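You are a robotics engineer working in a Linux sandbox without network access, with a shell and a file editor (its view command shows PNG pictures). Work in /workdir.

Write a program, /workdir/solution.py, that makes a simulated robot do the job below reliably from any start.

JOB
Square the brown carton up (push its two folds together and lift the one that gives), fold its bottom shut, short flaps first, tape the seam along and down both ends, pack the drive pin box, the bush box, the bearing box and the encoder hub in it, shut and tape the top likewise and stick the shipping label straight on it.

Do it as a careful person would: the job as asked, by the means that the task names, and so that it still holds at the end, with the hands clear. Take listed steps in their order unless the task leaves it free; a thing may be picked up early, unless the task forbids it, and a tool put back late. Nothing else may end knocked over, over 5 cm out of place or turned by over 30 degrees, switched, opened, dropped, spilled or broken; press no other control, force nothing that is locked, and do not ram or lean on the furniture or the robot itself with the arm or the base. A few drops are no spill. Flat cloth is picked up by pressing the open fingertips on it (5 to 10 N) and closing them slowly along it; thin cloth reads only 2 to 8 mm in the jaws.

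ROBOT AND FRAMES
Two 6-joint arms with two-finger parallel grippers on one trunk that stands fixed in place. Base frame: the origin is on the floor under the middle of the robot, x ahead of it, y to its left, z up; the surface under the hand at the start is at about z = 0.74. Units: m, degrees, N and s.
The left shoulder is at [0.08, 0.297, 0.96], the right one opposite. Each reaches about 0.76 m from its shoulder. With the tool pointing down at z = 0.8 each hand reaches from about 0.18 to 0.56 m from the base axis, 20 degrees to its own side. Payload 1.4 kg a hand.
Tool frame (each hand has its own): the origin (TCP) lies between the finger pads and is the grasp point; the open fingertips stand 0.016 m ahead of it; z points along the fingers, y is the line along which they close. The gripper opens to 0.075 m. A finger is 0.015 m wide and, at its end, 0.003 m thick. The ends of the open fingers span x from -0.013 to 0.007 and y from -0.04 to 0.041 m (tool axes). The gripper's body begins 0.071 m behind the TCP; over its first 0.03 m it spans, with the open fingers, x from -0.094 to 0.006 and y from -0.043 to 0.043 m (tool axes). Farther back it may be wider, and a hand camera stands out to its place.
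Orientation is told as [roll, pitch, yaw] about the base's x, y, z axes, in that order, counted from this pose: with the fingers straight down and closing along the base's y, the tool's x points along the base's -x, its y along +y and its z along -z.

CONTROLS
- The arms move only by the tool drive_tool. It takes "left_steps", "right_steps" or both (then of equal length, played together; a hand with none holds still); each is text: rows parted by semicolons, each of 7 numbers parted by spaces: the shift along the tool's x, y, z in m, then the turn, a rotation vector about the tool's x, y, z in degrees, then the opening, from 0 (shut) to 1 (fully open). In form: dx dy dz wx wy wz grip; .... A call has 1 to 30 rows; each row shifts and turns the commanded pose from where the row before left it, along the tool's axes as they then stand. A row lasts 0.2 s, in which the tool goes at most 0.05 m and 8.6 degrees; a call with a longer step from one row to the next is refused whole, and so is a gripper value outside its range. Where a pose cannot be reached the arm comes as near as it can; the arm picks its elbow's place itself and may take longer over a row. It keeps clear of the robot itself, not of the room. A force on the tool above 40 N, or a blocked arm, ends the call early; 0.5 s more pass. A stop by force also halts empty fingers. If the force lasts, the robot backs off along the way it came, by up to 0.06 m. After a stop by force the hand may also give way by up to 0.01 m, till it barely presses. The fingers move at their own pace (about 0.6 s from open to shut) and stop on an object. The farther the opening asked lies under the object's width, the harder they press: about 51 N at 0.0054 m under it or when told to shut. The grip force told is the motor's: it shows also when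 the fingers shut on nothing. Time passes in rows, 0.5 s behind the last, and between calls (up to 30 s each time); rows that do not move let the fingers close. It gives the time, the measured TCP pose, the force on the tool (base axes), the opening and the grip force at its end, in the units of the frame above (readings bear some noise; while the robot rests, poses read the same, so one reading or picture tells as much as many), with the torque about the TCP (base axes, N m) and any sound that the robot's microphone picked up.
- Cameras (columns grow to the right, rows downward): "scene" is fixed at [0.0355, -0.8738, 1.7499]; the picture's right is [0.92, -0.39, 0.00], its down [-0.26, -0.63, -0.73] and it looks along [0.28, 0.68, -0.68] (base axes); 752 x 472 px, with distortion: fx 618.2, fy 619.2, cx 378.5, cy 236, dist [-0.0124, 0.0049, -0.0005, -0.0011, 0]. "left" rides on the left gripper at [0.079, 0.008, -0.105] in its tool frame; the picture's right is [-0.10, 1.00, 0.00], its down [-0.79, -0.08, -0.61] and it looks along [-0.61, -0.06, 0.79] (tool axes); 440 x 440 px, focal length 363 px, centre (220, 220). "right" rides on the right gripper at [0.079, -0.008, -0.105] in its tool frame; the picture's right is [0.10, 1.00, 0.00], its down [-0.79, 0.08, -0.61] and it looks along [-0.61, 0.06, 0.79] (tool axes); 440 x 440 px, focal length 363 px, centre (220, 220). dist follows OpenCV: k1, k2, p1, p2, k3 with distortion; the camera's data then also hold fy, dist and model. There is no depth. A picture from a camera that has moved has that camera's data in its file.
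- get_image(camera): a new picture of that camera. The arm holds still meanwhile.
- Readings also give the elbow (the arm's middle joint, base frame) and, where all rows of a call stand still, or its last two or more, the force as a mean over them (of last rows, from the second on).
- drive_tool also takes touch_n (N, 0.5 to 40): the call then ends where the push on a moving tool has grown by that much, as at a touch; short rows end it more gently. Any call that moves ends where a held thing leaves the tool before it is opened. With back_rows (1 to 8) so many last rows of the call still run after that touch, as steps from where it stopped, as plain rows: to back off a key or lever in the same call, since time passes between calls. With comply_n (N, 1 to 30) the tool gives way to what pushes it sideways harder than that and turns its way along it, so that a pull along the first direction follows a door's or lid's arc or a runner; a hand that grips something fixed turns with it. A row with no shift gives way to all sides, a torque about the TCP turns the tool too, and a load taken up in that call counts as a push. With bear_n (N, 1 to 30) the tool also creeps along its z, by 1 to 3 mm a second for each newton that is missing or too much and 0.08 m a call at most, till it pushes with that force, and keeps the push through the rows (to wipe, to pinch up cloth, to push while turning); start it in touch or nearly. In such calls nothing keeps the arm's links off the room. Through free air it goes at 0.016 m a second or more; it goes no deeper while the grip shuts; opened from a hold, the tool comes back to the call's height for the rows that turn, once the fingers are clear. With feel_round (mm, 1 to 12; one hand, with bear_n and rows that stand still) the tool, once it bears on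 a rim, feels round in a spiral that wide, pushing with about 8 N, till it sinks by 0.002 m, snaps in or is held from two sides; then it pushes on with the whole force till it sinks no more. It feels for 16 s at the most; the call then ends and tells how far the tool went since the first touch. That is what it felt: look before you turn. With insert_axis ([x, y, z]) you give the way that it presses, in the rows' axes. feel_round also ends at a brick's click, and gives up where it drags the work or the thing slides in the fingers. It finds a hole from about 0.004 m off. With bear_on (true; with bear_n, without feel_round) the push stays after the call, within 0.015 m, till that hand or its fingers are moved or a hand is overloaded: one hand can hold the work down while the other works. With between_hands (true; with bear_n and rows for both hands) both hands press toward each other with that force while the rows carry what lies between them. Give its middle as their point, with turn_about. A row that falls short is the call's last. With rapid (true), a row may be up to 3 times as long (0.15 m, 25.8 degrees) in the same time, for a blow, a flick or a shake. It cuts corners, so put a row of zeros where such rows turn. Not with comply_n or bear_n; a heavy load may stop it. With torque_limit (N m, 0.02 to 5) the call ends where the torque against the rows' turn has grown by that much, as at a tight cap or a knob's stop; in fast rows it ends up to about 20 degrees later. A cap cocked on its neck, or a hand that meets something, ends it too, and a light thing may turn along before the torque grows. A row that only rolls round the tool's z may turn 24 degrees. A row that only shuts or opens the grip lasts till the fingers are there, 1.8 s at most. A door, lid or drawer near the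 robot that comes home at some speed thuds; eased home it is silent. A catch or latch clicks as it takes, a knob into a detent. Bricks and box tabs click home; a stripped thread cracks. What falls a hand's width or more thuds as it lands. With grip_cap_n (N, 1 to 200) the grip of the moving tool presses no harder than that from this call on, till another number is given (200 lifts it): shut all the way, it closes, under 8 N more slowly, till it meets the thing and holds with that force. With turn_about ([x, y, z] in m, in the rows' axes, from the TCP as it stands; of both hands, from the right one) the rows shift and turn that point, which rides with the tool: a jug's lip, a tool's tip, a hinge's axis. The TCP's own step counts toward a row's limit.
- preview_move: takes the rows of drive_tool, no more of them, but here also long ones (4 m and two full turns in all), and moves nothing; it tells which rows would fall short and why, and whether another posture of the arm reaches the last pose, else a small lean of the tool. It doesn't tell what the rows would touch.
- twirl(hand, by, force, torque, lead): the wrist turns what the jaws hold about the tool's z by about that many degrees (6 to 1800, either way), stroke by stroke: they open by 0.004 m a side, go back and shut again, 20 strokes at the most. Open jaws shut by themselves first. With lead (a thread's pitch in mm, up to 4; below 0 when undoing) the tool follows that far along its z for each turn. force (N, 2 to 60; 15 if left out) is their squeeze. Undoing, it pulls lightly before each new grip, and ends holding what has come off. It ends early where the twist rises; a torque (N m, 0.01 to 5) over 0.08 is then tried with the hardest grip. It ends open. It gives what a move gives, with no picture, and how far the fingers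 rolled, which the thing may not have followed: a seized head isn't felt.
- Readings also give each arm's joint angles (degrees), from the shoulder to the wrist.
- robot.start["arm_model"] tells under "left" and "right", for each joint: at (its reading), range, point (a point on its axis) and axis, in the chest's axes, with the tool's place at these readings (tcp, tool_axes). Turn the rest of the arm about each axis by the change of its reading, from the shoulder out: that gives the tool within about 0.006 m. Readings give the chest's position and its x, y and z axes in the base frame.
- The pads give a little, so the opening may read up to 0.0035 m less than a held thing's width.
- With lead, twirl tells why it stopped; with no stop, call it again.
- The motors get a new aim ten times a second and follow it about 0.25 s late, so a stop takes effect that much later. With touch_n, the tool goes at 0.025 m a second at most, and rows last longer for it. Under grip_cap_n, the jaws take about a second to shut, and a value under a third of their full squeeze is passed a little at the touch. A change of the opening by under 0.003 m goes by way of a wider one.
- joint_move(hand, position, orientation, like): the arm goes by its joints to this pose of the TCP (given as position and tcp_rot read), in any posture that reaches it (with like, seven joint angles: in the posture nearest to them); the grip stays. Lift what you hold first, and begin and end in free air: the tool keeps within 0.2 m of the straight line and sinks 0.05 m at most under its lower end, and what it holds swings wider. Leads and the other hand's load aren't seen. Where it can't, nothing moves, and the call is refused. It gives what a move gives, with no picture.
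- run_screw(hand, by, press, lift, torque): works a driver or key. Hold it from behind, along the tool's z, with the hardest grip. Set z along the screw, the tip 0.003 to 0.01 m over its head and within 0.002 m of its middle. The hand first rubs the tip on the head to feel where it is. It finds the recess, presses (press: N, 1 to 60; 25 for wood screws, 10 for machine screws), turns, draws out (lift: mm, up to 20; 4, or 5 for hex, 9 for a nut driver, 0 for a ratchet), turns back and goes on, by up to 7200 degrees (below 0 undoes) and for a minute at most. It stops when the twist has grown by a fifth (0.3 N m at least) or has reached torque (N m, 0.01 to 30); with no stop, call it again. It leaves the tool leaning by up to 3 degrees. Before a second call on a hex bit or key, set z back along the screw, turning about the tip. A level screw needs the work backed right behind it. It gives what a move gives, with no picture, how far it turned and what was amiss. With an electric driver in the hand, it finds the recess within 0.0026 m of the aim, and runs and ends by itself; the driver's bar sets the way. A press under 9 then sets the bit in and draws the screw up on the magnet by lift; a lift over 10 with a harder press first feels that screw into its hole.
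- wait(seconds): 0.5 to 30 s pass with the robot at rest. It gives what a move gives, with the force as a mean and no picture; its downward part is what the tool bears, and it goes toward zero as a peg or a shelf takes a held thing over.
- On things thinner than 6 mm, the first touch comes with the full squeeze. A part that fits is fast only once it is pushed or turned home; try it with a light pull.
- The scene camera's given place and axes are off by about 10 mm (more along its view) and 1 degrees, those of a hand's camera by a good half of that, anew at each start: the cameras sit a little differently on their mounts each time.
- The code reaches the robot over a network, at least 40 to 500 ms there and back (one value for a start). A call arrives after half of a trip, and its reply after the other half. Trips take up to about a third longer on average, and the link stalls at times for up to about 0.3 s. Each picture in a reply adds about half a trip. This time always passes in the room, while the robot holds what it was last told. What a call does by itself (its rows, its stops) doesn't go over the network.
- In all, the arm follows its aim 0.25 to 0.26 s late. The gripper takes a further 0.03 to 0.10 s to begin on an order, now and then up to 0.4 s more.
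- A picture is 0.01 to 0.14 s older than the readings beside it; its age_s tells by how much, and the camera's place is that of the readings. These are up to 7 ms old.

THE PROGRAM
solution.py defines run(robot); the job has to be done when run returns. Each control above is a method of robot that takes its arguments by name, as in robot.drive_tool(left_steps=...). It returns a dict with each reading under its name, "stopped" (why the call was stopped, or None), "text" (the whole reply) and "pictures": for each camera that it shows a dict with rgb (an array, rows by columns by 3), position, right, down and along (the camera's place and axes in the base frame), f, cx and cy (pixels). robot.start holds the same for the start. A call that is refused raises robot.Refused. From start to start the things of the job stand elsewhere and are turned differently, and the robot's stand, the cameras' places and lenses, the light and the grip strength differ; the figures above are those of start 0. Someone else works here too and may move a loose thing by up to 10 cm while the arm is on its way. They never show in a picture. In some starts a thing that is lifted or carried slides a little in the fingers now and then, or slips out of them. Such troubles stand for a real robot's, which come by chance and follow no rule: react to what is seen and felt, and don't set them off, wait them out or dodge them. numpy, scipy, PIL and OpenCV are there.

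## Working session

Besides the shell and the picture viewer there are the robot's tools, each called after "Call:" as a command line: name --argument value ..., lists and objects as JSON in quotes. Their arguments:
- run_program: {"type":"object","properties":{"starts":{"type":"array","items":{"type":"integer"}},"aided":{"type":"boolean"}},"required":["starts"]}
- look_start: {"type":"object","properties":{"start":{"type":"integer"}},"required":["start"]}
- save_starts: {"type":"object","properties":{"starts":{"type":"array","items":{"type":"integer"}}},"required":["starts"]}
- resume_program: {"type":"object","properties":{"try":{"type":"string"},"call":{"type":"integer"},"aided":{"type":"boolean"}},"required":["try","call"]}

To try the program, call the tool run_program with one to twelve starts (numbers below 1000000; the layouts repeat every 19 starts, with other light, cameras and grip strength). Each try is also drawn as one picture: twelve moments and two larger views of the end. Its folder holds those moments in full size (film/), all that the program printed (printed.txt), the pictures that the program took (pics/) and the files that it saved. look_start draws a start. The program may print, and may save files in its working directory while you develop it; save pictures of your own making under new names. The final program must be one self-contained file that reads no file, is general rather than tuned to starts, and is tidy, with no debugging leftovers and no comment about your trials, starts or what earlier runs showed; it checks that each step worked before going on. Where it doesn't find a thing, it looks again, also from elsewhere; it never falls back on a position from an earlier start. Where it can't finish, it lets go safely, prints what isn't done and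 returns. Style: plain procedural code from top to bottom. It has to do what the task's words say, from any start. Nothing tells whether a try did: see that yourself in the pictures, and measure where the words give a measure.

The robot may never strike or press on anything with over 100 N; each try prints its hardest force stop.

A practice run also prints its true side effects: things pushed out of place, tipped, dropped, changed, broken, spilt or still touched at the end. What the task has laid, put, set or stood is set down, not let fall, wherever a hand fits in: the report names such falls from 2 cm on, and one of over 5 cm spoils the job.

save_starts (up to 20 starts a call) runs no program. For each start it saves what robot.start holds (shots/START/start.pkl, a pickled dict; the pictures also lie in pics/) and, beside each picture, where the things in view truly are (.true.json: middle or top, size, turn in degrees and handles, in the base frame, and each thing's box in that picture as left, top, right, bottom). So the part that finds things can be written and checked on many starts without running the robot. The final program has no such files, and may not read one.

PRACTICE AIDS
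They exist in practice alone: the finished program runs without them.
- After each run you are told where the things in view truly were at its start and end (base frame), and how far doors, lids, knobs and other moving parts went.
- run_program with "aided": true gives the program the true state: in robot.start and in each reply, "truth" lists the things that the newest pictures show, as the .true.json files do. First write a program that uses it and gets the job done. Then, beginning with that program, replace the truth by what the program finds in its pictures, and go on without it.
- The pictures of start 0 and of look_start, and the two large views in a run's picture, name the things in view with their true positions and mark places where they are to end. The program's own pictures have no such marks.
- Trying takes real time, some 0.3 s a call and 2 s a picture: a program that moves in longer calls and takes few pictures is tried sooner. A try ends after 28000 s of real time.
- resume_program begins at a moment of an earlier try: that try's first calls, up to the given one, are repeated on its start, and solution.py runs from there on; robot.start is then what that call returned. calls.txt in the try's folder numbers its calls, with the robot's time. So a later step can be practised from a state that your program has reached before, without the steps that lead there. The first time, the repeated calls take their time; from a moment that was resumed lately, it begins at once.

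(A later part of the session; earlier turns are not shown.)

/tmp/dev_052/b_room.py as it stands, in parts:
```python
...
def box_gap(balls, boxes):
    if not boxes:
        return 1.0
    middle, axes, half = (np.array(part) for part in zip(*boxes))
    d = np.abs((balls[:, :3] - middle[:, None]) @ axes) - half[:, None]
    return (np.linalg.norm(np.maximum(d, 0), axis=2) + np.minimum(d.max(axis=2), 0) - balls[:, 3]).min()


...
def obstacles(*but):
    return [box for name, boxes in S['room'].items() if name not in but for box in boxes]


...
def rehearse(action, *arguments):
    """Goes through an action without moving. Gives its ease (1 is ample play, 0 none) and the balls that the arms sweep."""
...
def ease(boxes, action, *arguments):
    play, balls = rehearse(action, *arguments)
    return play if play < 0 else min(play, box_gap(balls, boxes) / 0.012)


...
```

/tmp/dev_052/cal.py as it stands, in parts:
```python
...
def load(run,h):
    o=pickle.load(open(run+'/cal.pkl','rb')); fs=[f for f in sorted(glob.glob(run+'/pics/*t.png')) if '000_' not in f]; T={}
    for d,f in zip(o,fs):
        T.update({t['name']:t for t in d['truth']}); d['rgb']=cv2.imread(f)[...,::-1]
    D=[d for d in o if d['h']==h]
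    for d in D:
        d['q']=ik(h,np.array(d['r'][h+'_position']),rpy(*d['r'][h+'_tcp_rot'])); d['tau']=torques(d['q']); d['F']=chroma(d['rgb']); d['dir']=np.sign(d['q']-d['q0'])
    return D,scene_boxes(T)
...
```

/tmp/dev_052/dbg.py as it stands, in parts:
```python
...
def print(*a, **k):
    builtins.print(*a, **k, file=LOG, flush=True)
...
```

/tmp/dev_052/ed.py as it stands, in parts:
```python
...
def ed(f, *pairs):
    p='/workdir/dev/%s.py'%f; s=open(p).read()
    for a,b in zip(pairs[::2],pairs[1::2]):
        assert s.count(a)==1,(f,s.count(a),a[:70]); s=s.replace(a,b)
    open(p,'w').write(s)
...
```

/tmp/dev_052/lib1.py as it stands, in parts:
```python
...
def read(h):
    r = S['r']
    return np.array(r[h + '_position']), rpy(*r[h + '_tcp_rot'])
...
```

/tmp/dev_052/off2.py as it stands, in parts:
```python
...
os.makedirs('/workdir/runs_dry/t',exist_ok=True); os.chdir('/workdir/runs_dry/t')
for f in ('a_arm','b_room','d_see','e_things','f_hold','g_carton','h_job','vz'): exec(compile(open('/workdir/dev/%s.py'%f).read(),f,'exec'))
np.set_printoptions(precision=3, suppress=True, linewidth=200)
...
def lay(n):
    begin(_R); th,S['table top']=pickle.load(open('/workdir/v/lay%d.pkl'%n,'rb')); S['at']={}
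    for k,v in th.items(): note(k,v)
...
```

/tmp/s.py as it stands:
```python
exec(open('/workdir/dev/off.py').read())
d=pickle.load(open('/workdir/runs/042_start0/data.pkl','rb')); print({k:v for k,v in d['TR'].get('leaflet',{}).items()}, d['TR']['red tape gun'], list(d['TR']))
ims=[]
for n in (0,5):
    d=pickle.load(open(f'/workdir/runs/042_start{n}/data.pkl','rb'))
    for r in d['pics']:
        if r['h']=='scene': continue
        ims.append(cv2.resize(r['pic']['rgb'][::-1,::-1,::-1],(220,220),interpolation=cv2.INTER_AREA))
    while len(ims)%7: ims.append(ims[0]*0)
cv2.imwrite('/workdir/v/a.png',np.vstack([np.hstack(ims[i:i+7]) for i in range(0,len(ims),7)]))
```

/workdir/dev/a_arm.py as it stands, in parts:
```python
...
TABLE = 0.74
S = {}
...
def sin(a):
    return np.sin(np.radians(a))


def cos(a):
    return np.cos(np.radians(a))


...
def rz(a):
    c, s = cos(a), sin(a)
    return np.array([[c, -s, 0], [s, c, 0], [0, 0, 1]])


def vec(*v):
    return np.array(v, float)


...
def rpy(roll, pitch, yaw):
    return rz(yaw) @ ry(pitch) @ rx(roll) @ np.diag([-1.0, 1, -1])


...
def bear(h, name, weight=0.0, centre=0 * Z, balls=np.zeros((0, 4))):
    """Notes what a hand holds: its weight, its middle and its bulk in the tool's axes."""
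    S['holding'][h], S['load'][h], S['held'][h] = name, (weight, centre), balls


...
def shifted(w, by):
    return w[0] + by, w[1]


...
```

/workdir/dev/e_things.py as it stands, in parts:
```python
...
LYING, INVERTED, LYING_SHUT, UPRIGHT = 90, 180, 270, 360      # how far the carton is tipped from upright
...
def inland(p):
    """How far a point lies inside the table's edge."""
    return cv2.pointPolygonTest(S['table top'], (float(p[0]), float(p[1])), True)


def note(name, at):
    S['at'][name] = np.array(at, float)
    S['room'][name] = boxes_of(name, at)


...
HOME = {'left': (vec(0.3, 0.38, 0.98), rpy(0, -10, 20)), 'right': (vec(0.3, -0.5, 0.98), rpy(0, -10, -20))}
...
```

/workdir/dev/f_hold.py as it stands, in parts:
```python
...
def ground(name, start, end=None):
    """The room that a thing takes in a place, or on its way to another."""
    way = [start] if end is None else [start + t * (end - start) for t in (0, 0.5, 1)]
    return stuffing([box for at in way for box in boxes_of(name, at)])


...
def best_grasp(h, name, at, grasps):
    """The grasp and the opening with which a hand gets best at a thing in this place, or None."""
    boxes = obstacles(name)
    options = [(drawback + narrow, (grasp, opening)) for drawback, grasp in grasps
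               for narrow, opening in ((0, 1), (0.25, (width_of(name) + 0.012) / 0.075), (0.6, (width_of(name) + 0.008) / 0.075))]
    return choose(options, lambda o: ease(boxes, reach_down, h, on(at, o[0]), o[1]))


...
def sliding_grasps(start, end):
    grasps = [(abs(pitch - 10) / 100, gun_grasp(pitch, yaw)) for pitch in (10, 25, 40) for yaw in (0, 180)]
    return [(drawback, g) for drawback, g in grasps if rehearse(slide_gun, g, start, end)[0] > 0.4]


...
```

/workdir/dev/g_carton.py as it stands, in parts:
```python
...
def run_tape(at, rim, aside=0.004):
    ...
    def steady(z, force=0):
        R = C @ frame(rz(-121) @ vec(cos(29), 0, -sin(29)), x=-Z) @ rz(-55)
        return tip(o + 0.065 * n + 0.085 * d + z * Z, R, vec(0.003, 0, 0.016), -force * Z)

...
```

```bash
cd /workdir; cat dev/a_arm.py dev/b_room.py
```

```text
import re

import numpy as np
import cv2
from scipy.spatial.distance import cdist
from scipy.spatial.transform import Rotation

HANDS = ('left', 'right')
X, Y, Z = np.eye(3)
TABLE = 0.74
S = {}


class Failed(Exception):
    pass


def check(holds, trouble):
    if not holds and S['rehearsal'] is None:
        raise Failed(trouble)


# ---------------------------------------------------------------- geometry

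def sin(a):
    return np.sin(np.radians(a))


def cos(a):
    return np.cos(np.radians(a))


def rx(a):
    c, s = cos(a), sin(a)
    return np.array([[1, 0, 0], [0, c, -s], [0, s, c]])


def ry(a):
    c, s = cos(a), sin(a)
    return np.array([[c, 0, s], [0, 1, 0], [-s, 0, c]])


def rz(a):
    c, s = cos(a), sin(a)
    return np.array([[c, -s, 0], [s, c, 0], [0, 0, 1]])


def vec(*v):
    return np.array(v, float)


def norm(v):
    return float(np.linalg.norm(v))


def unit(v):
    return np.asarray(v, float) / norm(v)


def cross(a, b):
    return np.array([a[1] * b[2] - a[2] * b[1], a[2] * b[0] - a[0] * b[2], a[0] * b[1] - a[1] * b[0]])


def wrap(a, period=360):
    return (a + period / 2) % period - period / 2


def turn(v):
    """Rotation matrix of a rotation vector in degrees."""
    return cv2.Rodrigues(np.radians(np.asarray(v, float)))[0]


def turn_of(R):
    return Rotation.from_matrix(R).as_rotvec(degrees=True)


def frame(z, x=None, y=None):
    z = unit(z)
    if x is None:
        x = cross(y, z)
    x = unit(x - z * np.dot(x, z))
    return np.column_stack([x, cross(z, x), z])


def rpy(roll, pitch, yaw):
    return rz(yaw) @ ry(pitch) @ rx(roll) @ np.diag([-1.0, 1, -1])


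def between(a, b, t):
    return a[0] + (b[0] - a[0]) * t, a[1] @ turn(turn_of(a[1].T @ b[1]) * t)


# ---------------------------------------------------------------- arm model
# The left arm is worked out as the mirror image of the right one.

LIMITS = np.array([[-148, 173], [-88, 118], [25, 175], [-88, 88], [2, 178], [-118, 118]], float)
SIDE = {'left': np.diag([1.0, -1, 1]), 'right': np.eye(3)}
ROOT = vec(0.06, -0.3, 0.96)
FLANGE = np.array([[0, 0, 1.0], [0, 1, 0], [-1, 0, 0]])
# What calibration finds: the zero errors of the joints, the shift and tilt of each arm's foot, each camera's mount.
ZERO, FOOT, MOUNT = {}, {}, {}
FLEX = vec(0, 0.03, 0.02, 0.43, 0.58, 0.61)     # degrees per N m, beyond the motors
PLAY = vec(0, 0.09, 0, 0.12, 0.13, 0.18)        # degrees
SOFT = vec(0.1, 0.1, 0.2, 4.6, 5.7, 5.7)        # degrees per N m, of the servos


def set_errors(h, e):
    """e: joint zeros (degrees), shift (mm) and tilt of the foot, shift and turn of the camera."""
    s = SIDE[h][1, 1]
    ZERO[h] = e[:6]
    FOOT[h] = e[6:9] / 1000, rx(e[9]) @ ry(e[10])
    MOUNT[h] = (vec(0.079, -0.008 * s, -0.105) + e[11:14] / 1000,
                frame(vec(-0.609, 0.06 * s, 0.791), x=vec(0.097 * s, 0.995, 0)) @ turn(e[14:17]))


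def chain(q):
    """Tool pose, and origins and axes of the joints, of the right arm."""
    R1 = rz(q[0])
    p2 = ROOT + 0.02 * R1[:, 0]
    p3 = p2 + R1 @ ry(q[1])[:, 2] * 0.264
    p4 = p3 + R1 @ ry(q[1] + q[2] - 90) @ vec(0.245, 0, 0.06)
    R4 = R1 @ ry(q[1] + q[2] + q[3] - 90)
    p5 = p4 + 0.074 * R4[:, 0]
    R6 = R4 @ rz(90 - q[4]) @ rx(q[5])
    origins = np.array([ROOT, p2, p3, p4, p5, p5])
    axes = np.array([Z, R1[:, 1], R1[:, 1], R1[:, 1], -R4[:, 2], R6[:, 0]])
    return p5 + R6 @ vec(0.1663, 0, -0.044), R6 @ FLANGE, origins, axes


def solve(p, R):
    """Joint angles of the right arm for a tool pose, or None."""
    w = p - R @ vec(0.044, 0, 0.1663) - ROOT
    q1 = np.degrees(np.arctan2(w[1], w[0]))
    Q = rz(-q1) @ R @ FLANGE.T
    swing = np.degrees(np.arcsin(np.clip(Q[1, 0], -1, 1)))
    pitch = np.arctan2(-Q[2, 0], Q[0, 0])
    rest = rz(-swing) @ ry(-np.degrees(pitch)) @ Q
    r, z = np.hypot(w[0], w[1]) - 0.02 - 0.074 * np.cos(pitch), w[2] + 0.074 * np.sin(pitch)
    upper, fore = 0.264, np.hypot(0.245, 0.06)
    c = (r * r + z * z - upper ** 2 - fore ** 2) / (2 * upper * fore)
    if abs(c) > 1:
        return None
    bend = np.arccos(c)
    q2 = np.degrees(np.arctan2(r, z) - np.arctan2(fore * np.sin(bend), upper + fore * c))
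    q3 = np.degrees(bend + np.arctan2(0.06, 0.245))
    return vec(q1, q2, q3, np.degrees(pitch) - q2 - q3 + 90, 90 - swing,
               np.degrees(np.arctan2(rest[2, 1], rest[1, 1])))


def mirror(h, p, R):
    return SIDE[h] @ p, SIDE[h] @ R @ SIDE[h]


def fk(h, q):
    """True tool pose for true joint angles."""
    p, R = chain(q)[:2]
    shift, tilt = FOOT[h]
    return mirror(h, ROOT + shift + tilt @ (p - ROOT), tilt @ R)


def ik(h, p, R):
    p, R = mirror(h, p, R)
    shift, tilt = FOOT[h]
    return solve(ROOT + tilt.T @ (p - ROOT - shift), tilt.T @ R)


def reached(h, w):
    q = ik(h, *w[:2])
    if q is None:
        raise Failed('a pose is out of reach of the %s arm' % h)
    return q


def margin(h, p, R):
    """Degrees that the joints keep from their limits at a pose."""
    q = ik(h, p, R)
    if q is None:
        return -99.0
    q = q - ZERO[h]
    return min((q - LIMITS[:, 0]).min(), (LIMITS[:, 1] - q).min())


def torques(h, q, force=None, at=None):
    """Joint torques from the arm's own weight, and from its load and an outer force at a tool point."""
    p, R, origins, axes = chain(q)

    def of(F, P):
        return (np.cross(P - origins, F) * axes).sum(1)

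    masses = ((1.24, origins[1:3].mean(0), 2), (0.85, origins[2:4].mean(0), 3),
              (0.46, origins[4] - 0.055 * axes[4], 4), (0.35, origins[4], 5), (0.6, p + R @ vec(-0.04, 0, -0.1), 6))
    own = sum(of(-9.81 * m * Z, c) * (np.arange(6) < n) for m, c, n in masses)
    weight, centre = S['load'][h]
    load = of(-weight * Z, p + R @ SIDE[h] @ centre)
    return own, load, 0 * load if force is None else of(SIDE[h] @ force, p + R @ SIDE[h] @ at)


def slack(torque):
    return FLEX * torque + PLAY * np.tanh(torque / 0.05)


def reading(h):
    return np.array(S['reply'][h + '_position'], float), rpy(*S['reply'][h + '_tcp_rot'])


def joints(h):
    q = solve(*mirror(h, *reading(h)))
    told = np.array(S['reply'][h + '_joint angles'])[[0, 1, 3, 4, 5, 6]]
    return told if q is None or np.abs(q - told).max() > 3 else q


def bent_joints(h):
    """Joint angles with what the links yield under the present load."""
    q = joints(h)
    own, load, _ = torques(h, q)
    sent = solve(*mirror(h, *S['sent'][h]))
    if sent is not None:
        give = (q - sent)[3:]
        bent = np.sign(give) * np.maximum(np.abs(give) - 0.5, 0) / SOFT[3:]
        load[3:] = np.where(np.abs(bent - load[3:]) < 0.2, load[3:], bent)
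    return q + slack(own + load)


def pose(h):
    """Where the tool truly is."""
    return fk(h, bent_joints(h) + ZERO[h])


def point(h, at):
    p, R = pose(h)
    return p + R @ at


def order(h, p, R, push=None, at=None):
    """The command that brings the tool truly to a pose while its point 'at' pushes with a force."""
    q = reached(h, (p, R))
    own, load, outer = torques(h, q, None if push is None else -push, at)
    return mirror(h, *chain(q - ZERO[h] - slack(own + load + outer) - SOFT * (load + outer))[:2])


# ---------------------------------------------------------------- moving

def begin(robot):
    S.update(robot=robot, reply=robot.start, rehearsal=None, room={}, load={}, held={}, holding={}, grasp={},
             toppled={}, fallen=set(), packed=set(), label='on the feeder', strips={})
    for h in HANDS:
        set_errors(h, np.zeros(17))
        bear(h, None)
    S['sent'] = {h: reading(h) for h in HANDS}
    S['goal'] = {h: pose(h) for h in HANDS}
    S['grip'] = {h: min(1.0, gap(h) / 0.075) for h in HANDS}


def bear(h, name, weight=0.0, centre=0 * Z, balls=np.zeros((0, 4))):
    """Notes what a hand holds: its weight, its middle and its bulk in the tool's axes."""
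    S['holding'][h], S['load'][h], S['held'][h] = name, (weight, centre), balls


def gap(h):
    return S['reply'][h + '_finger_gap']


def resync(h):
    """After a stop, give the arm an absolute command again: the pose where it stands."""
    S['sent'][h] = reading(h)
    S['goal'][h] = pose(h)
    r = S['reply']
    try:
        S['reply'] = S['robot'].joint_move(hand=h, position=list(r[h + '_position']), like=list(r[h + '_joint angles']),
                                           orientation=list(r[h + '_tcp_rot']))
    except S['robot'].Refused as e:
        print(e)


def drive(paths, grips=None, step=0.04, swing=7.0, hold=0, restarts=3):
    """Lead the hands through equally many waypoints (p, R) or (p, R, push, at)."""
    grips = {h: (grips or {}).get(h, S['grip'][h]) for h in paths}
    if S['rehearsal'] is not None:
        return imagine(paths, grips)
    last = {h: S['sent'][h] for h in paths}
    rows = []
    for k, points in enumerate(zip(*paths.values())):
        aim = {h: order(h, *w) for h, w in zip(paths, points)}
        n = int(max(max(norm(aim[h][0] - last[h][0]) / step, norm(turn_of(last[h][1].T @ aim[h][1])) / swing)
                    for h in paths)) + 1
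        rows += [(k, {h: between(last[h], aim[h], (i + 1) / n) for h in paths}) for i in range(n)]
        last = aim
    rows += rows[-1:] * hold
    for first in range(0, len(rows), 30):
        lines = {h: [] for h in paths}
        for _, row in rows[first:first + 30]:
            for h, (p, R) in row.items():
                p0, R0 = S['sent'][h]
                lines[h].append('%.6f %.6f %.6f %.4f %.4f %.4f %.4f' % (*(R0.T @ (p - p0)), *turn_of(R0.T @ R), grips[h]))
                S['sent'][h], S['grip'][h] = (p, R), grips[h]
        S['reply'] = S['robot'].drive_tool(**{h + '_steps': '; '.join(lines[h]) for h in paths})
        stopped, told = S['reply']['stopped'], S['reply']['text']
        if stopped or 'short' in told:
            trouble = stopped or 'a move fell short'
            for h in paths:
                resync(h)
            short = re.findall(r'short by ([\d.]+) m and ([\d.]+) deg', told)
            if not stopped and short and (np.array(short, float) < (0.007, 4)).all():
                continue
            flap_lost = re.search(r'row (\d+) \((\w+) hand\): the held thing left', trouble)
            if not (restarts and flap_lost and S['holding'][flap_lost[2]] is None):
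                raise Failed(trouble)
            k = rows[min(first + int(flap_lost[1]), len(rows)) - 1][0]
            return drive({h: paths[h][k:] for h in paths}, grips, step, swing, hold, restarts - 1)
    for h in paths:
        S['goal'][h] = paths[h][-1][:2]


def go(left=None, right=None, grips=None, **options):
    """Straight move of one or both hands."""
    aim = {h: w for h, w in zip(HANDS, (left, right)) if w is not None}
    drive({h: [w] for h, w in aim.items()}, grips, **options)


def both(path_of, **options):
    drive({h: path_of(h) for h in HANDS}, **options)


def tip(P, R, at, push=None):
    """The waypoint at which a point of the tool is at P."""
    return P - R @ at, R, push, at


def shifted(w, by):
    return w[0] + by, w[1]


def grip(h, opening):
    S['grip'][h] = opening
    if S['rehearsal'] is None:
        S['reply'] = S['robot'].drive_tool(**{h + '_steps': '0 0 0 0 0 0 %.4f' % opening})


def pause(seconds=0.5):
    S['reply'] = S['robot'].wait(seconds=seconds)


# ---------------------------------------------------------------- keeping clear
# Arms and what they hold are sets of balls (x, y, z, radius); the room is a set of boxes (middle, axes, half sizes).

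FINGER = np.array([(0.005, 0.003, 0.015), (0.005, 0.006, 0), (0.005, 0.009, -0.015), (0.005, 0.016, -0.03),
                   (0.005, 0.023, -0.045), (0.005, 0.03, -0.06), (-0.01, 0.003, 0.015), (-0.021, 0.005, 0.003),
                   (-0.032, 0.007, -0.01), (-0.044, 0.01, -0.023), (-0.055, 0.013, -0.035), (-0.078, 0.018, -0.052),
                   (-0.1, 0.022, -0.062), (-0.05, 0.03, -0.065)])
PALM = np.array([(x, y, -0.083, 0.013) for x in (-0.088, -0.065, -0.04, -0.01) for y in (-0.033, 0, 0.033)]
                + [(-0.044, 0, z, 0.031) for z in (-0.11, -0.13, -0.15, -0.17, -0.185)]
                + [(x, 0, -0.125, 0.009) for x in (0, 0.02, 0.04, 0.06)] + [(0.086, 0, -0.118, 0.02)])
TRUNK = [(vec(0.03, 0, 0.805), np.eye(3), vec(0.132, 0.46, 0.07)), (vec(-0.05, 0, 1.4), np.eye(3), vec(0.055, 0.06, 0.55))]
OTHER = {'left': 'right', 'right': 'left'}


def moved(balls, p, R):
    return np.column_stack([balls[:, :3] @ R.T + p, balls[:, 3]])


def body(h, q, opening):
    """Balls of the hand with its load, and of the arm from the wrist back to the shoulder."""
    jaw = np.vstack([FINGER, FINGER * (1, 0, 1)]) + 0.0375 * opening * Y
    jaws = np.column_stack([np.vstack([jaw, jaw * (1, -1, 1)]), np.full(2 * len(jaw), 0.001)])
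    p, R, (_, p2, p3, p4, p5, _), axes = chain(q)
    elbow = p3 + 0.06 * rz(q[0]) @ ry(q[1] + q[2] - 90)[:, 2]
    arm = [(*(p5 - 0.065 * axes[4]), 0.04), (*((p4 + p5) / 2 - 0.04 * axes[4]), 0.035), (*p4, 0.038), (*p3, 0.05)]
    arm += [(*(p4 + t * (elbow - p4)), 0.035) for t in (0.15, 0.32, 0.49, 0.66, 0.83, 1)]
    arm += [(*(p2 + t * (p3 - p2)), 0.04) for t in (0.8, 0.6, 0.4, 0.2, 0)] + [(*(p2 - 0.04 * Z), 0.045)]
    shift, tilt = FOOT[h]
    foot = SIDE[h] @ (ROOT + shift - tilt @ ROOT), SIDE[h] @ tilt
    tool = foot[0] + foot[1] @ p, foot[1] @ R @ SIDE[h]
    return moved(np.vstack([jaws, PALM, S['held'][h]]), *tool), moved(np.array(arm), *foot)


def box_gap(balls, boxes):
    if not boxes:
        return 1.0
    middle, axes, half = (np.array(part) for part in zip(*boxes))
    d = np.abs((balls[:, :3] - middle[:, None]) @ axes) - half[:, None]
    return (np.linalg.norm(np.maximum(d, 0), axis=2) + np.minimum(d.max(axis=2), 0) - balls[:, 3]).min()


def ball_gap(a, b):
    return (cdist(a[:, :3], b[:, :3]) - a[:, 3:] - b[:, 3]).min()


def obstacles(*but):
    return [box for name, boxes in S['room'].items() if name not in but for box in boxes]


def other_arm(h):
    o = OTHER[h]
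    return np.vstack(body(o, joints(o) + ZERO[o], S['grip'][o]))


def own_gap(hand, arm):
    return min(box_gap(np.vstack([hand, arm[:3]]), TRUNK), ball_gap(hand, arm[10:]))


def clearance(h, q, opening, boxes, other):
    hand, arm = body(h, q, opening)
    front = np.vstack([hand, arm[:10]])
    stretch = (chain(q)[2][4] - ROOT) @ rz(q[0])[:, 0]
    return min(box_gap(front, boxes), own_gap(hand, arm), (front[:, 2] - front[:, 3]).min() - TABLE,
               ball_gap(front, other) - 0.012, stretch - 0.06)


def route(h, goal, opening):
    """Joint angles along a free way to a pose."""
    start, end = reached(h, S['goal'][h]), reached(h, goal)
    boxes, other = obstacles(), other_arm(h)
    ends = [clearance(h, q, opening, boxes, other) for q in (start, end)]
    steps = np.arange(1, 24)
    wanted = np.minimum(0.03, np.minimum(ends[0] + 0.003 * steps, ends[1] + 0.003 * steps[::-1]) - 0.004)

    def judge(vias):
        corners = np.array([start, *vias, end])
        length = np.cumsum([0, *np.abs(np.diff(corners, axis=0)).max(axis=1) + 0.01])
        way = np.column_stack([np.interp(steps / 24 * length[-1], length, joint) for joint in corners.T])
        gaps = np.array([clearance(h, q, opening, boxes, other) for q in way])
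        lack = np.maximum(wanted - gaps, 0)
        detour = np.linalg.norm(np.diff(corners, axis=0) * (1, 1, 1, 0.5, 0.5, 0.3), axis=1).sum()
        return lack.sum() + 1e-4 * detour, lack.max(), gaps.min(), corners

    chance = np.random.default_rng(0)
    straight = np.array([start + (end - start) * t for t in (1 / 3, 2 / 3)])
    best = judge(straight)
    for attempt in range(400):
        if best[1] < 0.002 + 0.004 * (attempt // 100):
            break
        spread = chance.choice([4, 10, 25])
        vias = best[3][1:3] + spread * (chance.normal(size=(2, 6)) * chance.integers(0, 2, (2, 1)) + chance.normal(size=6) / 2)
        best = min(best, judge(np.clip(vias, LIMITS[:, 0] + 6, LIMITS[:, 1] - 6)), key=lambda b: b[0])
    for _ in range(min(40, 40 * attempt)):
        vias = best[3][1:3] + (straight - best[3][1:3]) * chance.random((2, 6)) * chance.integers(0, 2, 6) * chance.random()
        best = min(best, judge(vias), key=lambda b: b[0])
    if best[2] < min(0.004, *ends) - 0.006:
        raise Failed('no free way for the %s arm' % h)
    return [a + (b - a) * t for a, b in zip(best[3], best[3][1:])
            for t in np.linspace(0, 1, int(np.abs(b - a).max() / 5) + 2)[1:]]


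def travel(left=None, right=None, opening=None):
    """Take the hands, one after the other, through free air to these poses."""
    real = S['rehearsal'] is None
    if real and left and right and ball_gap(np.vstack(body('left', reached('left', left), 1)), other_arm('left')) < 0.04:
        rest('right')
    for h, goal, wide in zip(HANDS, (left, right), np.broadcast_to(opening, 2)):
        if goal is not None:
            wide = S['grip'][h] if wide is None else wide
            way = [fk(h, q) for q in route(h, goal, max(wide, S['grip'][h]))] if real else [goal]
            pace = 0.55 if S['holding'][h] else 1
            drive({h: way}, {h: wide}, step=0.049 * pace, swing=8.5 * pace)


def imagine(paths, grips):
    """Stands in for a move during a rehearsal: notes how much play the arms keep, and what room they take."""
    for h, path in paths.items():
        for w in path:
            free = margin(h, *w[:2])
            if free < 0:
                raise Failed('out of reach')
            hand, arm = body(h, ik(h, *w[:2]), grips[h])
            room, o = own_gap(hand, arm), OTHER[h]
            if S['holding'][h]:
                room = min(room, ball_gap(hand, np.vstack(body(o, ik(o, *S['goal'][o]), S['grip'][o]))) - 0.005)
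            S['rehearsal'].append((min(free / 10, room / 0.012), np.vstack([hand, arm[:10]])))
        S['goal'][h], S['grip'][h] = path[-1][:2], grips[h]


def rehearse(action, *arguments):
    """Goes through an action without moving. Gives its ease (1 is ample play, 0 none) and the balls that the arms sweep."""
    kept = {key: dict(S[key]) for key in ('goal', 'grip', 'load', 'held', 'holding', 'grasp')}
    S['rehearsal'] = record = [(1, np.array([[0, 0, 9.0, 0]]))]
    try:
        action(*arguments)
    except Failed:
        record.append((-9, record[0][1]))
    S.update(kept, rehearsal=None)
    return min(r[0] for r in record), np.vstack([r[1] for r in record])


def ease(boxes, action, *arguments):
    play, balls = rehearse(action, *arguments)
    return play if play < 0 else min(play, box_gap(balls, boxes) / 0.012)


def choose(options, rate):
    """Of some (drawback, option) pairs, the option whose ease outweighs its drawback most. None if none will do."""
    best, chosen = -9, None
    for drawback, option in sorted(options, key=lambda pair: pair[0]):
        if 1 - drawback <= best:
            break
        mark = rate(option)
        if mark > 0.2 and min(mark, 1) - drawback > best:
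            best, chosen = min(mark, 1) - drawback, option
    return chosen
```

```bash
cd /workdir; cat > /tmp/p8.py <<'E'
exec(open('/workdir/dev/ed.py').read())
ed('g_carton', "rz(-121) @ vec(cos(29), 0, -sin(29))", "rz(-128) @ vec(cos(26), 0, -sin(26))", "o + 0.065 * n + 0.085 * d + z * Z", "o + 0.068 * n + 0.097 * d + z * Z")
E
cat dev/ed.py; cat dev/off2.py | head -40; cat > /tmp/q9.py <<'E'
exec(open('/workdir/dev/off2.py').read())
lay(1); d=pickle.load(open('/workdir/runs/052_start20/ck_05.pkl','rb')); S.update(d['S']); S['zone']=d['zone']
at=vec(0.418,-0.18,31.5)
S['tipped']=INVERTED; note('carton',[*at,88,100,100,90,90,0,0,0,0]); bear('right',None); S['goal']['right']=HOME['right']
print(S['park'], {k:np.round(v,3) for k,v in S['at'].items()}, S.get('table'))
for g in ((0.586,-0.488,120),(0.55,-0.557,93),(0.64,-0.57,103)):
    note('tape gun',g); a=S['at']['tape gun']; others=obstacles('tape gun'); name='tape gun'
    print(g, 'inland',inland(a), 'gap', box_gap(ground(name,a),others), S['room'][name])
    for dist in (0.06,0.12):
      for an in range(0,360,30):
        dd=rz(a[2]+an)@X; e=a+dist*dd
        print('  ',dist,an,dd.round(2),round(inland(e),3), round(box_gap(ground(name,0.6*a+0.4*e,e),others),3), best_grasp('right',name,e,sliding_grasps(e,S['park'])) is not None)
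E
OMP_NUM_THREADS=1 timeout 100 python3 /tmp/q9.py
```

```text
import sys
def ed(f, *pairs):
    p='/workdir/dev/%s.py'%f; s=open(p).read()
    for a,b in zip(pairs[::2],pairs[1::2]):
        assert s.count(a)==1,(f,s.count(a),a[:70]); s=s.replace(a,b)
    open(p,'w').write(s)
def fn(f, name, new):
    "replace a whole top-level function"
    import re
    p='/workdir/dev/%s.py'%f; s=open(p).read()
    m=re.search(r'^def %s\(.*?(?=^\S|\Z)'%name, s[0:], re.S|re.M); i=m.start()
    m=re.compile(r'^\S',re.M).search(s,s.index('\n',i)+1); j=m.start() if m else len(s)
    open(p,'w').write(s[:i]+(new.strip('\n')+('\n\n\n' if m else '\n') if new else '')+s[j:])
import os,sys,pickle,traceback,time
os.makedirs('/workdir/runs_dry/t',exist_ok=True); os.chdir('/workdir/runs_dry/t')
for f in ('a_arm','b_room','d_see','e_things','f_hold','g_carton','h_job','vz'): exec(compile(open('/workdir/dev/%s.py'%f).read(),f,'exec'))
np.set_printoptions(precision=3, suppress=True, linewidth=200)
class _R: start=pickle.load(open('/workdir/shots/16/start.pkl','rb'))
def lay(n):
    begin(_R); th,S['table top']=pickle.load(open('/workdir/v/lay%d.pkl'%n,'rb')); S['at']={}
    for k,v in th.items(): note(k,v)
def why(action,*a,boxes=None,k=5):
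    global imagine
    old=imagine; out=[]
    def im(paths,grips):
        loc=[f.name+':%d'%f.lineno for f in traceback.extract_stack() if f.filename in('g_carton','f_hold') and f.name not in('roll','<lambda>','dabs')]
        for h,path in paths.items():
            for w in path:
                q=ik(h,*w[:2]); fr=margin(h,*w[:2])
                if q is None: out.append((-9,loc[-1:],h,'unreach')); continue
                hand,arm=body(h,q,grips[h]); j=np.argmin(np.minimum(q-LIMITS[:,0],LIMITS[:,1]-q))
                out.append((round(fr/10,2),loc[-1:],h,'J%d=%.0f z%.2f'%(j+1,q[j],w[0][2]))); out.append((round(own_gap(hand,arm)/.012,2),loc[-1:],h,'self'))
                for n in boxes or ('leaflet','label'): out.append((round(box_gap(np.vstack([hand,arm[:10]]),S['room'][n])/.012,2),loc[-1:],h,n))
            S['goal'][h], S['grip'][h] = path[-1][:2], grips[h]
    imagine=im; rehearse(action,*a); imagine=old; seen=set(); r=[]
    for o in sorted(out,key=lambda o:o[0]):
        key=(str(o[1]),o[2],o[3][:2])
        if key not in seen and o[0]<1: seen.add(key); r.append('%s %s %s %s'%(o[0],o[1][0] if o[1] else '',o[2][0],o[3]))
    return ' | '.join(r[:k])
def view(run,n,k):
    v,st=pickle.load(open(glob.glob('/workdir/runs/%03d_start%d/views/%03d.pkl'%(run,n,k))[0],'rb'))
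    S.update(st['S']); ZERO.update(st['ZERO']); FOOT.update(st['FOOT']); MOUNT.update(st['MOUNT'])
    v.setdefault('held',[]); [S.setdefault(*kv) for kv in dict(toppled={},fallen=set(),packed=set(),label='on the feeder').items()]
    if v['hand'] in S['table']: sort_colours(v)
    return v
PAL=np.array([(60,120,80),(200,150,90),(255,130,0),(255,0,0),(0,0,255),(0,255,0),(220,220,220),(0,0,0),(90,0,90)],np.uint8)
def draw(v,shapes=(),cols=(),k=2,pal=False):
    im=cv2.resize(PAL[v['colour']] if pal else v['rgb'].astype(np.uint8),None,fx=k,fy=k,interpolation=cv2.INTER_CUBIC)
    for c in cols:
        for p in outline(v,c): cv2.circle(im,tuple(((p[:2]+.5)*k-.5).round().astype(int)),2,(255,0,255),-1)
    for s in shapes:
        for c,pieces in s.items():
            for p in silhouette(v,pieces): cv2.circle(im,tuple(((p[:2]+.5)*k-.5).round().astype(int)),1,(255,255,0),-1)
[ 0.35 -0.65 35.  ] {'flat carton': array([ 0.341, -0.115,  3.692]), 'drive pin box': array([  0.283,   0.28 , 119.738]), 'bush box': array([  0.234,   0.178, 166.455]), 'bearing box': array([0.345, 0.168, 3.223]), 'encoder hub': array([ 0.441,  0.209, -1.394]), 'tape gun': array([ 0.353, -0.648, 35.029]), 'label': array([  0.484,   0.072, -13.016]), 'leaflet': array([ 0.727, -0.281,  0.839]), 'carton': array([  0.418,  -0.18 ,  31.5  ,  88.   , 100.   , 100.   ,  90.   ,  90.   ,   0.   ,   0.   ,   0.   ,   0.   ])} {'right': [np.float32(-0.16144037), np.float32(0.22049236), np.float32(134.03354)], 'left': [np.float32(-0.16410351), np.float32(0.19321823), np.float32(139.03815)]}
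(0.586, -0.488, 120) inland 0.3006130395880599 gap 0.009914751260356538 [(array([ 0.645, -0.556,  0.762]), array([[-0.5  , -0.866,  0.   ],
       [ 0.866, -0.5  ,  0.   ],
       [ 0.   ,  0.   ,  1.   ]]), array([0.064, 0.01 , 0.022])), (array([ 0.559, -0.461,  0.769]), array([[-0.5  , -0.866,  0.   ],
       [ 0.866, -0.5  ,  0.   ],
       [ 0.   ,  0.   ,  1.   ]]), array([0.05 , 0.05 , 0.029])), (array([ 0.558, -0.369,  0.767]), array([[-0.5  , -0.866,  0.   ],
       [ 0.866, -0.5  ,  0.   ],
       [ 0.   ,  0.   ,  1.   ]]), array([0.04 , 0.025, 0.028]))]
   0.06 0 [-0.5   0.87  0.  ] 0.331 0.007 False
   0.06 30 [-0.87  0.5   0.  ] 0.349 0.015 False
   0.06 60 [-1.  0.  0.] 0.341 0.033 False
   0.06 90 [-0.87 -0.5   0.  ] 0.342 0.031 False
   0.06 120 [-0.5  -0.87  0.  ] 0.32 0.022 False
   0.06 150 [-0. -1.  0.] 0.3 0.011 False
   0.06 180 [ 0.5  -0.87  0.  ] 0.27 -0.001 False
   0.06 210 [ 0.87 -0.5   0.  ] 0.249 -0.023 False
   0.06 240 [ 1. -0.  0.] 0.241 -0.041 False
   0.06 270 [0.87 0.5  0.  ] 0.249 -0.041 False
   0.06 300 [0.5  0.87 0.  ] 0.271 -0.03 False
   0.06 330 [0. 1. 0.] 0.301 -0.013 False
   0.12 0 [-0.5   0.87  0.  ] 0.341 -0.053 False
   0.12 30 [-0.87  0.5   0.  ] 0.297 -0.038 False
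   0.12 60 [-1.  0.  0.] 0.281 0.005 False
   0.12 90 [-0.87 -0.5   0.  ] 0.297 0.052 False
   0.12 120 [-0.5  -0.87  0.  ] 0.268 0.04 False
   0.12 150 [-0. -1.  0.] 0.252 0.023 False
   0.12 180 [ 0.5  -0.87  0.  ] 0.24 -0.014 False
   0.12 210 [ 0.87 -0.5   0.  ] 0.196 -0.039 False
   0.12 240 [ 1. -0.  0.] 0.181 -0.058 False
   0.12 270 [0.87 0.5  0.  ] 0.197 -0.058 False
   0.12 300 [0.5  0.87 0.  ] 0.241 -0.045 False
   0.12 330 [0. 1. 0.] 0.301 -0.035 False
(0.55, -0.557, 93) inland 0.3030000329017639 gap 0.02724975309076406 [(array([ 0.572, -0.644,  0.762]), array([[-0.052, -0.999,  0.   ],
       [ 0.999, -0.052,  0.   ],
       [ 0.   ,  0.   ,  1.   ]]), array([0.064, 0.01 , 0.022])), (array([ 0.538, -0.521,  0.769]), array([[-0.052, -0.999,  0.   ],
       [ 0.999, -0.052,  0.   ],
       [ 0.   ,  0.   ,  1.   ]]), array([0.05 , 0.05 , 0.029])), (array([ 0.579, -0.438,  0.767]), array([[-0.052, -0.999,  0.   ],
       [ 0.999, -0.052,  0.   ],
       [ 0.   ,  0.   ,  1.   ]]), array([0.04 , 0.025, 0.028]))]
   0.06 0 [-0.05  1.    0.  ] 0.34 0.028 False
   0.06 30 [-0.54  0.84  0.  ] 0.332 0.04 False
   0.06 60 [-0.89  0.45  0.  ] 0.312 0.048 False
   0.06 90 [-1.   -0.05  0.  ] 0.3 0.051 False
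   0.06 120 [-0.84 -0.54  0.  ] 0.27 0.048 False
   0.06 150 [-0.45 -0.89  0.  ] 0.25 0.038 False
   0.06 180 [ 0.05 -1.    0.  ] 0.243 0.026 False
   0.06 210 [ 0.54 -0.84  0.  ] 0.253 -0.003 False
   0.06 240 [ 0.89 -0.45  0.  ] 0.276 -0.025 False
   0.06 270 [1.   0.05 0.  ] 0.276 -0.033 False
   0.06 300 [0.84 0.54 0.  ] 0.286 -0.024 False
   0.06 330 [0.45 0.89 0.  ] 0.309 -0.001 False
   0.12 0 [-0.05  1.    0.  ] 0.343 0.029 False
   0.12 30 [-0.54  0.84  0.  ] 0.3 0.015 False
   0.12 60 [-0.89  0.45  0.  ] 0.258 0.032 False
   0.12 90 [-1.   -0.05  0.  ] 0.245 0.075 False
   0.12 120 [-0.84 -0.54  0.  ] 0.238 0.068 False
   0.12 150 [-0.45 -0.89  0.  ] 0.196 0.05 False
   0.12 180 [ 0.05 -1.    0.  ] 0.183 0.026 False
   0.12 210 [ 0.54 -0.84  0.  ] 0.202 -0.015 False
   0.12 240 [ 0.89 -0.45  0.  ] 0.229 -0.039 False
   0.12 270 [1.   0.05 0.  ] 0.216 -0.055 False
   0.12 300 [0.84 0.54 0.  ] 0.236 -0.042 False
   0.12 330 [0.45 0.89 0.  ] 0.282 -0.029 False
(0.64, -0.57, 103) inland 0.2462475498882627 gap -0.03949999999999994 [(array([ 0.676, -0.652,  0.762]), array([[-0.225, -0.974,  0.   ],
       [ 0.974, -0.225,  0.   ],
       [ 0.   ,  0.   ,  1.   ]]), array([0.064, 0.01 , 0.022])), (array([ 0.622, -0.536,  0.769]), array([[-0.225, -0.974,  0.   ],
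       [ 0.974, -0.225,  0.   ],
       [ 0.   ,  0.   ,  1.   ]]), array([0.05 , 0.05 , 0.029])), (array([ 0.648, -0.448,  0.767]), array([[-0.225, -0.974,  0.   ],
       [ 0.974, -0.225,  0.   ],
       [ 0.   ,  0.   ,  1.   ]]), array([0.04 , 0.025, 0.028]))]
   0.06 0 [-0.22  0.97  0.  ] 0.26 -0.039 False
   0.06 30 [-0.68  0.73  0.  ] 0.287 -0.03 False
   0.06 60 [-0.96  0.29  0.  ] 0.304 -0.023 False
   0.06 90 [-0.97 -0.22  0.  ] 0.277 -0.023 False
   0.06 120 [-0.73 -0.68  0.  ] 0.249 -0.024 False
   0.06 150 [-0.29 -0.96  0.  ] 0.233 -0.031 False
   0.06 180 [ 0.22 -0.97  0.  ] 0.232 -0.039 False
   0.06 210 [ 0.68 -0.73  0.  ] 0.205 -0.042 False
   0.06 240 [ 0.96 -0.29  0.  ] 0.189 -0.055 False
   0.06 270 [0.97 0.22 0.  ] 0.188 -0.055 False
   0.06 300 [0.73 0.68 0.  ] 0.203 -0.055 False
   0.06 330 [0.29 0.96 0.  ] 0.229 -0.041 False
   0.12 0 [-0.22  0.97  0.  ] 0.274 -0.036 False
   0.12 30 [-0.68  0.73  0.  ] 0.328 -0.014 False
   0.12 60 [-0.96  0.29  0.  ] 0.325 -0.0 False
   0.12 90 [-0.97 -0.22  0.  ] 0.263 0.001 False
   0.12 120 [-0.73 -0.68  0.  ] 0.208 -0.007 False
   0.12 150 [-0.29 -0.96  0.  ] 0.175 -0.022 False
   0.12 180 [ 0.22 -0.97  0.  ] 0.173 -0.039 False
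   0.12 210 [ 0.68 -0.73  0.  ] 0.164 -0.039 False
   0.12 240 [ 0.96 -0.29  0.  ] 0.131 -0.055 False
   0.12 270 [0.97 0.22 0.  ] 0.129 -0.055 False
   0.12 300 [0.73 0.68 0.  ] 0.159 -0.058 False
   0.12 330 [0.29 0.96 0.  ] 0.212 -0.051 False
```

```bash
cd /workdir; sed -n 150,236p dev/g_carton.py; ls runs/052_start21 runs/052_start21/film | head -60; cat runs/052_start21/printed.txt | head -30; cat G
```

```text
    def back(off, force=0):
        return tip(o - 0.018 * Z - (0.124 + off) * C[:, 1], lean(C, 'right', 25, -35), vec(-0.002, 0.0405, 0.016), force * C[:, 1])

    def need(a):
        return np.interp(a, (0, 25, 55, 80), (0, 8, 8, 6))

    def pinch(h):
        for a, force, wide in ((150, 2, 0.045), (160, 1, 0.032), (165, 0, 0.023)):
            drive({h: [flap(h, a, 0.05, 0, force, wide)]}, {h: wide / 0.075}, step=0.006, hold=1)

    travel(flap('left', 0, 0.055, 0.05), back(0.05), opening=1)
    still_there()
    go(flap('left', -20, off=0.01), back(0.02))
    angles = np.arange(0, 121, 10)
    drive({'left': [flap('left', a, force=need(a)) for a in angles] + [flap('left', 135, 0.055, force=6)],
           'right': [back(0, need(a) * max(0, cos(a))) for a in angles] + [back(0.002)]}, step=0.012)
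    pinch('left')
    drive({'right': [back(0.02), flap('right', -20, off=0.01)]}, step=0.025)
    drive({'right': [flap('right', a, force=need(a)) for a in angles] + [flap('right', 135, 0.055, force=6)],
           'left': [flap('left', 165, 0.05, 0, 0, 0.023, need(a) * cos(a)) for a in (*angles, 100)]}, step=0.012)
    pinch('right')
    both(lambda h: [flap(h, 135, 0.05)], grips={h: 1 for h in HANDS}, step=0.008)
    both(lambda h: [flap(h, 100), flap(h, 60), flap(h, 0, 0.075, 0.02)], step=0.025)


def straddle(at, rim, u, z, force=0):
    """The left fingertips on the long flaps, one to each side of the seam if u is 0."""
    o, C = placed(at, rim - TABLE)
    return tip(o + C @ vec(u, 0.055, z), across(C, 0, 45), vec(0.004, 0, 0.016), -force * Z)


def hold_shut(at, rim):
    """Presses both long flaps down together, once they are creased."""
    travel(left=straddle(at, rim, 0, 0.085), opening=0.85)
    drive({'left': [straddle(at, rim, 0, z, force) for z, force in ((0.05, 0), (0.03, 8), (0.015, 14), (0.006, 16))]}, step=0.008)
    go(left=straddle(at, rim, 0, 0.006, 6), grips={'left': 0.6}, step=0.006, hold=2)
    go(left=straddle(at, rim, 0, 0.002, 16), step=0.006)


def fold_long(at, rim, pitch):
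    """Folds the far flap and then the near one; in the end the left hand holds both down."""
    o, C = placed(at, rim - TABLE)
    n, d = C[:, 0], C[:, 1]

    def flap(h, a, off=0.0, force=0, brace=0):
        out = OUT[h] * n
        normal = cos(a) * out + sin(a) * Z
        P = o - 0.002 * Z + 0.085 * out + np.interp(a, (45, 90), (0.068, 0.062)) * (cos(a) * Z - sin(a) * out) + (0.004 + off) * normal
        if h == 'left':
            R = across(C, min(20, a / 2), min(45, 35 + a / 4))
            return tip(P + 0.042 * d, R, vec(0.004, -0.0405, 0.016), -force * normal - brace * n)
        return tip(P + 0.015 * d, lean(C, h, 25, -35), vec(-0.008, 0, 0.016), -force * normal)

    def back(off, force=0, pitch=pitch):
        R = C @ rx(38) @ rpy(0, pitch, 0)
        return tip(o - 0.036 * Z + 0.022 * d - (0.089 + off) * n, R, vec(-0.01, 0, 0.016), force * n)

    def need(a):
        return min(8, a / 2.5)

    angles = np.linspace(0, 90, 10)
    travel(shifted(flap('left', 0, 0.03), 0.11 * d), shifted(back(0.03, 0, -53), 0.04 * Z - 0.2 * d), opening=1)
    still_there()
    go(flap('left', 0, 0.021), back(0.013))
    drive({'left': [flap('left', a, 0, need(a) + 8 * (a > 85)) for a in angles], 'right': [back(0, need(a) * cos(a)) for a in angles]}, step=0.012)
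    check(norm(lag('left', flap('left', 90))) < 0.022, 'the far long flap does not go down')
    go(right=back(0.013))
    go(right=flap('right', 0, 0.025), grips={'right': 0}, step=0.025)
    drive({'right': [flap('right', a, 0, need(a) + 4 * (a > 85)) for a in angles],
           'left': [flap('left', 90, 0, 16, need(a) * cos(a)) for a in angles]}, step=0.012)
    check(norm(lag('right', flap('right', 90))) < 0.022, 'the near long flap does not go down')
    go(left=straddle(at, rim, 0.06, 0.01, 4), step=0.008, swing=4)
    go(left=straddle(at, rim, 0.03, 0.008, 4), step=0.01)
    go(left=straddle(at, rim, 0, 0.008, 2), grips={'left': 0.6}, step=0.01)
    go(left=straddle(at, rim, 0, 0.002, 16), step=0.006)
    drive({'right': [flap('right', 90, 0.03), shifted(flap('right', 90, 0.07), -0.08 * d)]})


def gun_pose(at, rim, s, z, slope, along=0.0, down=0.0, aside=0.004):
    """The gun's roller at a place along the seam and over the rim, with its pushes."""
    o, C = placed(at, rim - TABLE)
    n, d = C[:, 0], C[:, 1]
    p, R = S['grasp']['right']
    return tip(o + aside * n + s * d + z * Z, frame(-n, x=-cos(slope) * d - sin(slope) * Z) @ R, R.T @ (ROLLER - p), along * d - down * Z)


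runs/052_start21:
calls.txt
ck_01.pkl
ck_02.pkl
ck_03.pkl
ck_04.pkl
ck_05.pkl
film
film.png
log.txt
pics
printed.txt
solution.py
views

runs/052_start21/film:
00_0s.png
01_24s.png
02_49s.png
03_74s.png
04_103s.png
05_142s.png
06_184s.png
07_238s.png
08_299s.png
09_381s.png
10_472s.png
11_558s.png
#!/bin/bash
# G run start from-pattern nlines : condensed log
sed -n "/$3/,\$p" /workdir/runs/0$1_start$2/log.txt | sed 's/ top [-0-9,]* F/ F/; s/ (the readings are.*//; s/; the commanded.*//; s/, approached as far as the arm can//; s/^  */ /' | grep -v '^ ck\|^ scene\|^Not done' | cut -c1-${5:-150} | head -${4:-40}
```

```bash
cd /workdir; python3 /tmp/p8.py; cat > /tmp/q9.py <<'E'
exec(open('/workdir/dev/off2.py').read())
lay(1); d=pickle.load(open('/workdir/runs/052_start20/ck_05.pkl','rb')); S.update(d['S']); S['zone']=d['zone']
at=vec(0.418,-0.18,31.5)
S['tipped']=INVERTED; note('carton',[*at,88,100,100,90,90,0,0,0,0]); bear('right',None); S['goal']['right']=HOME['right']
print(S['room']['leaflet'])
h='right'; name='tape gun'
for g in ((0.586,-0.488,120),(0.55,-0.557,93)):
  note('tape gun',g); a=S['at']['tape gun']; others=obstacles('tape gun')
  for k in (0,1):
    middle, axes, half = S['room'][name][k]
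    for an in (60,90,120):
      d=rz(a[2]+an)@X; out=[]
      for roll in (0,-20,20):
       for pitch in (0,15,30,42,52):
        for spin in (0,90,180,270):
          opening=0.3 if spin%180==0 else 0
          R = rz(np.degrees(np.arctan2(d[1], d[0]))) @ rpy(roll, pitch, spin)
          rim = vec(*middle[:2], TABLE + 0.01 + 0.04 * opening * abs(sin(roll))) - np.abs(d @ axes) @ half * d
          rim = rim - (2 * half[2] - 0.01) * np.tan(np.radians(max(0, pitch))) * d
          start, end = ((rim + s * d - 0.016 * R[:, 2], R) for s in (-0.018, 0.09))
          P=[shifted(start, -0.07 * R[:, 2]), start, end]
          pl,b=rehearse(drive,{h:P[:2]},{h:opening})
          out.append((round(min(pl,box_gap(b,obstacles())/.012),2),roll,pitch,spin,round(pl,2),round(box_gap(b,S['room'][name]),3),round(box_gap(b,others),3),round(ease(others,drive,{h:P[2:]},{h:opening}),2)))
      print(g,k,an,[tuple(map(float,o)) for o in sorted(out,reverse=True)[:3]])
E
OMP_NUM_THREADS=1 timeout 100 python3 /tmp/q9.py
```

```text
[(array([ 0.727, -0.281,  0.773]), array([[ 1.   , -0.015,  0.   ],
       [ 0.015,  1.   ,  0.   ],
       [ 0.   ,  0.   ,  1.   ]]), array([0.097, 0.21 , 0.033])), (array([ 0.743, -0.281,  0.806]), array([[ 1.   , -0.015,  0.   ],
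       [ 0.015,  1.   ,  0.   ],
       [ 0.   ,  0.   ,  1.   ]]), array([0.081, 0.21 , 0.066])), (array([ 0.759, -0.281,  0.839]), array([[ 1.   , -0.015,  0.   ],
       [ 0.015,  1.   ,  0.   ],
       [ 0.   ,  0.   ,  1.   ]]), array([0.065, 0.21 , 0.099])), (array([ 0.775, -0.28 ,  0.872]), array([[ 1.   , -0.015,  0.   ],
       [ 0.015,  1.   ,  0.   ],
       [ 0.   ,  0.   ,  1.   ]]), array([0.049, 0.21 , 0.132]))]
(0.586, -0.488, 120) 0 60 [(-9.0, 20.0, 52.0, 270.0, -9.0, 8.229, 8.029, -9.0), (-9.0, 20.0, 52.0, 180.0, -9.0, 8.229, 8.029, -9.0), (-9.0, 20.0, 52.0, 90.0, -9.0, 8.229, 8.029, -9.0)]
(0.586, -0.488, 120) 0 90 [(-9.0, 20.0, 52.0, 270.0, -9.0, 8.229, 8.029, -9.0), (-9.0, 20.0, 52.0, 180.0, -9.0, 8.229, 8.029, -9.0), (-9.0, 20.0, 52.0, 90.0, -9.0, 8.229, 8.029, -9.0)]
(0.586, -0.488, 120) 0 120 [(-9.0, 20.0, 52.0, 270.0, -9.0, 8.229, 8.029, -9.0), (-9.0, 20.0, 52.0, 180.0, -9.0, 8.229, 8.029, -9.0), (-9.0, 20.0, 52.0, 90.0, -9.0, 8.229, 8.029, -9.0)]
(0.586, -0.488, 120) 1 60 [(-1.19, -20.0, 0.0, 270.0, 1.0, -0.005, -0.014, 1.0), (-2.22, -20.0, 15.0, 270.0, 1.0, 0.002, -0.027, 1.0), (-2.72, -20.0, 30.0, 270.0, 1.0, -0.001, -0.033, -0.24)]
(0.586, -0.488, 120) 1 90 [(-9.0, 20.0, 52.0, 270.0, -9.0, 8.229, 8.029, -1.92), (-9.0, 20.0, 52.0, 180.0, -9.0, 8.229, 8.029, -9.0), (-9.0, 20.0, 52.0, 90.0, -9.0, 8.229, 8.029, -9.0)]
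(0.586, -0.488, 120) 1 120 [(-0.92, 20.0, 0.0, 0.0, 0.94, -0.011, 0.015, 1.0), (-1.1, -20.0, 15.0, 180.0, 1.0, -0.002, -0.013, 1.0), (-1.28, 20.0, 15.0, 0.0, 0.84, -0.015, 0.009, 1.0)]
(0.55, -0.557, 93) 0 60 [(-9.0, 20.0, 52.0, 270.0, -9.0, 8.23, 8.029, -9.0), (-9.0, 20.0, 52.0, 180.0, -9.0, 8.23, 8.029, -9.0), (-9.0, 20.0, 52.0, 90.0, -9.0, 8.23, 8.029, -9.0)]
(0.55, -0.557, 93) 0 90 [(-9.0, 20.0, 52.0, 270.0, -9.0, 8.23, 8.029, -9.0), (-9.0, 20.0, 52.0, 180.0, -9.0, 8.23, 8.029, -9.0), (-9.0, 20.0, 52.0, 90.0, -9.0, 8.23, 8.029, -9.0)]
(0.55, -0.557, 93) 0 120 [(-0.82, 20.0, 15.0, 0.0, 0.05, -0.01, 0.039, 1.0), (-9.0, 20.0, 52.0, 270.0, -9.0, 8.23, 8.029, -9.0), (-9.0, 20.0, 52.0, 180.0, -9.0, 8.23, 8.029, -9.0)]
(0.55, -0.557, 93) 1 60 [(-0.23, 20.0, 0.0, 90.0, 1.0, -0.003, 0.031, 1.0), (-0.45, -20.0, 0.0, 270.0, 0.72, -0.005, -0.001, 1.0), (-9.0, 20.0, 52.0, 270.0, -9.0, 8.23, 8.029, -9.0)]
(0.55, -0.557, 93) 1 90 [(-0.94, 20.0, 0.0, 90.0, 0.3, -0.011, 0.03, 1.0), (-0.94, -20.0, 0.0, 270.0, 0.51, -0.011, 0.027, 0.05), (-1.52, -20.0, 15.0, 270.0, 0.57, -0.018, 0.014, 0.14)]
(0.55, -0.557, 93) 1 120 [(-9.0, 20.0, 52.0, 270.0, -9.0, 8.23, 8.029, -9.0), (-9.0, 20.0, 52.0, 180.0, -9.0, 8.23, 8.029, -9.0), (-9.0, 20.0, 52.0, 90.0, -9.0, 8.23, 8.029, -9.0)]
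```

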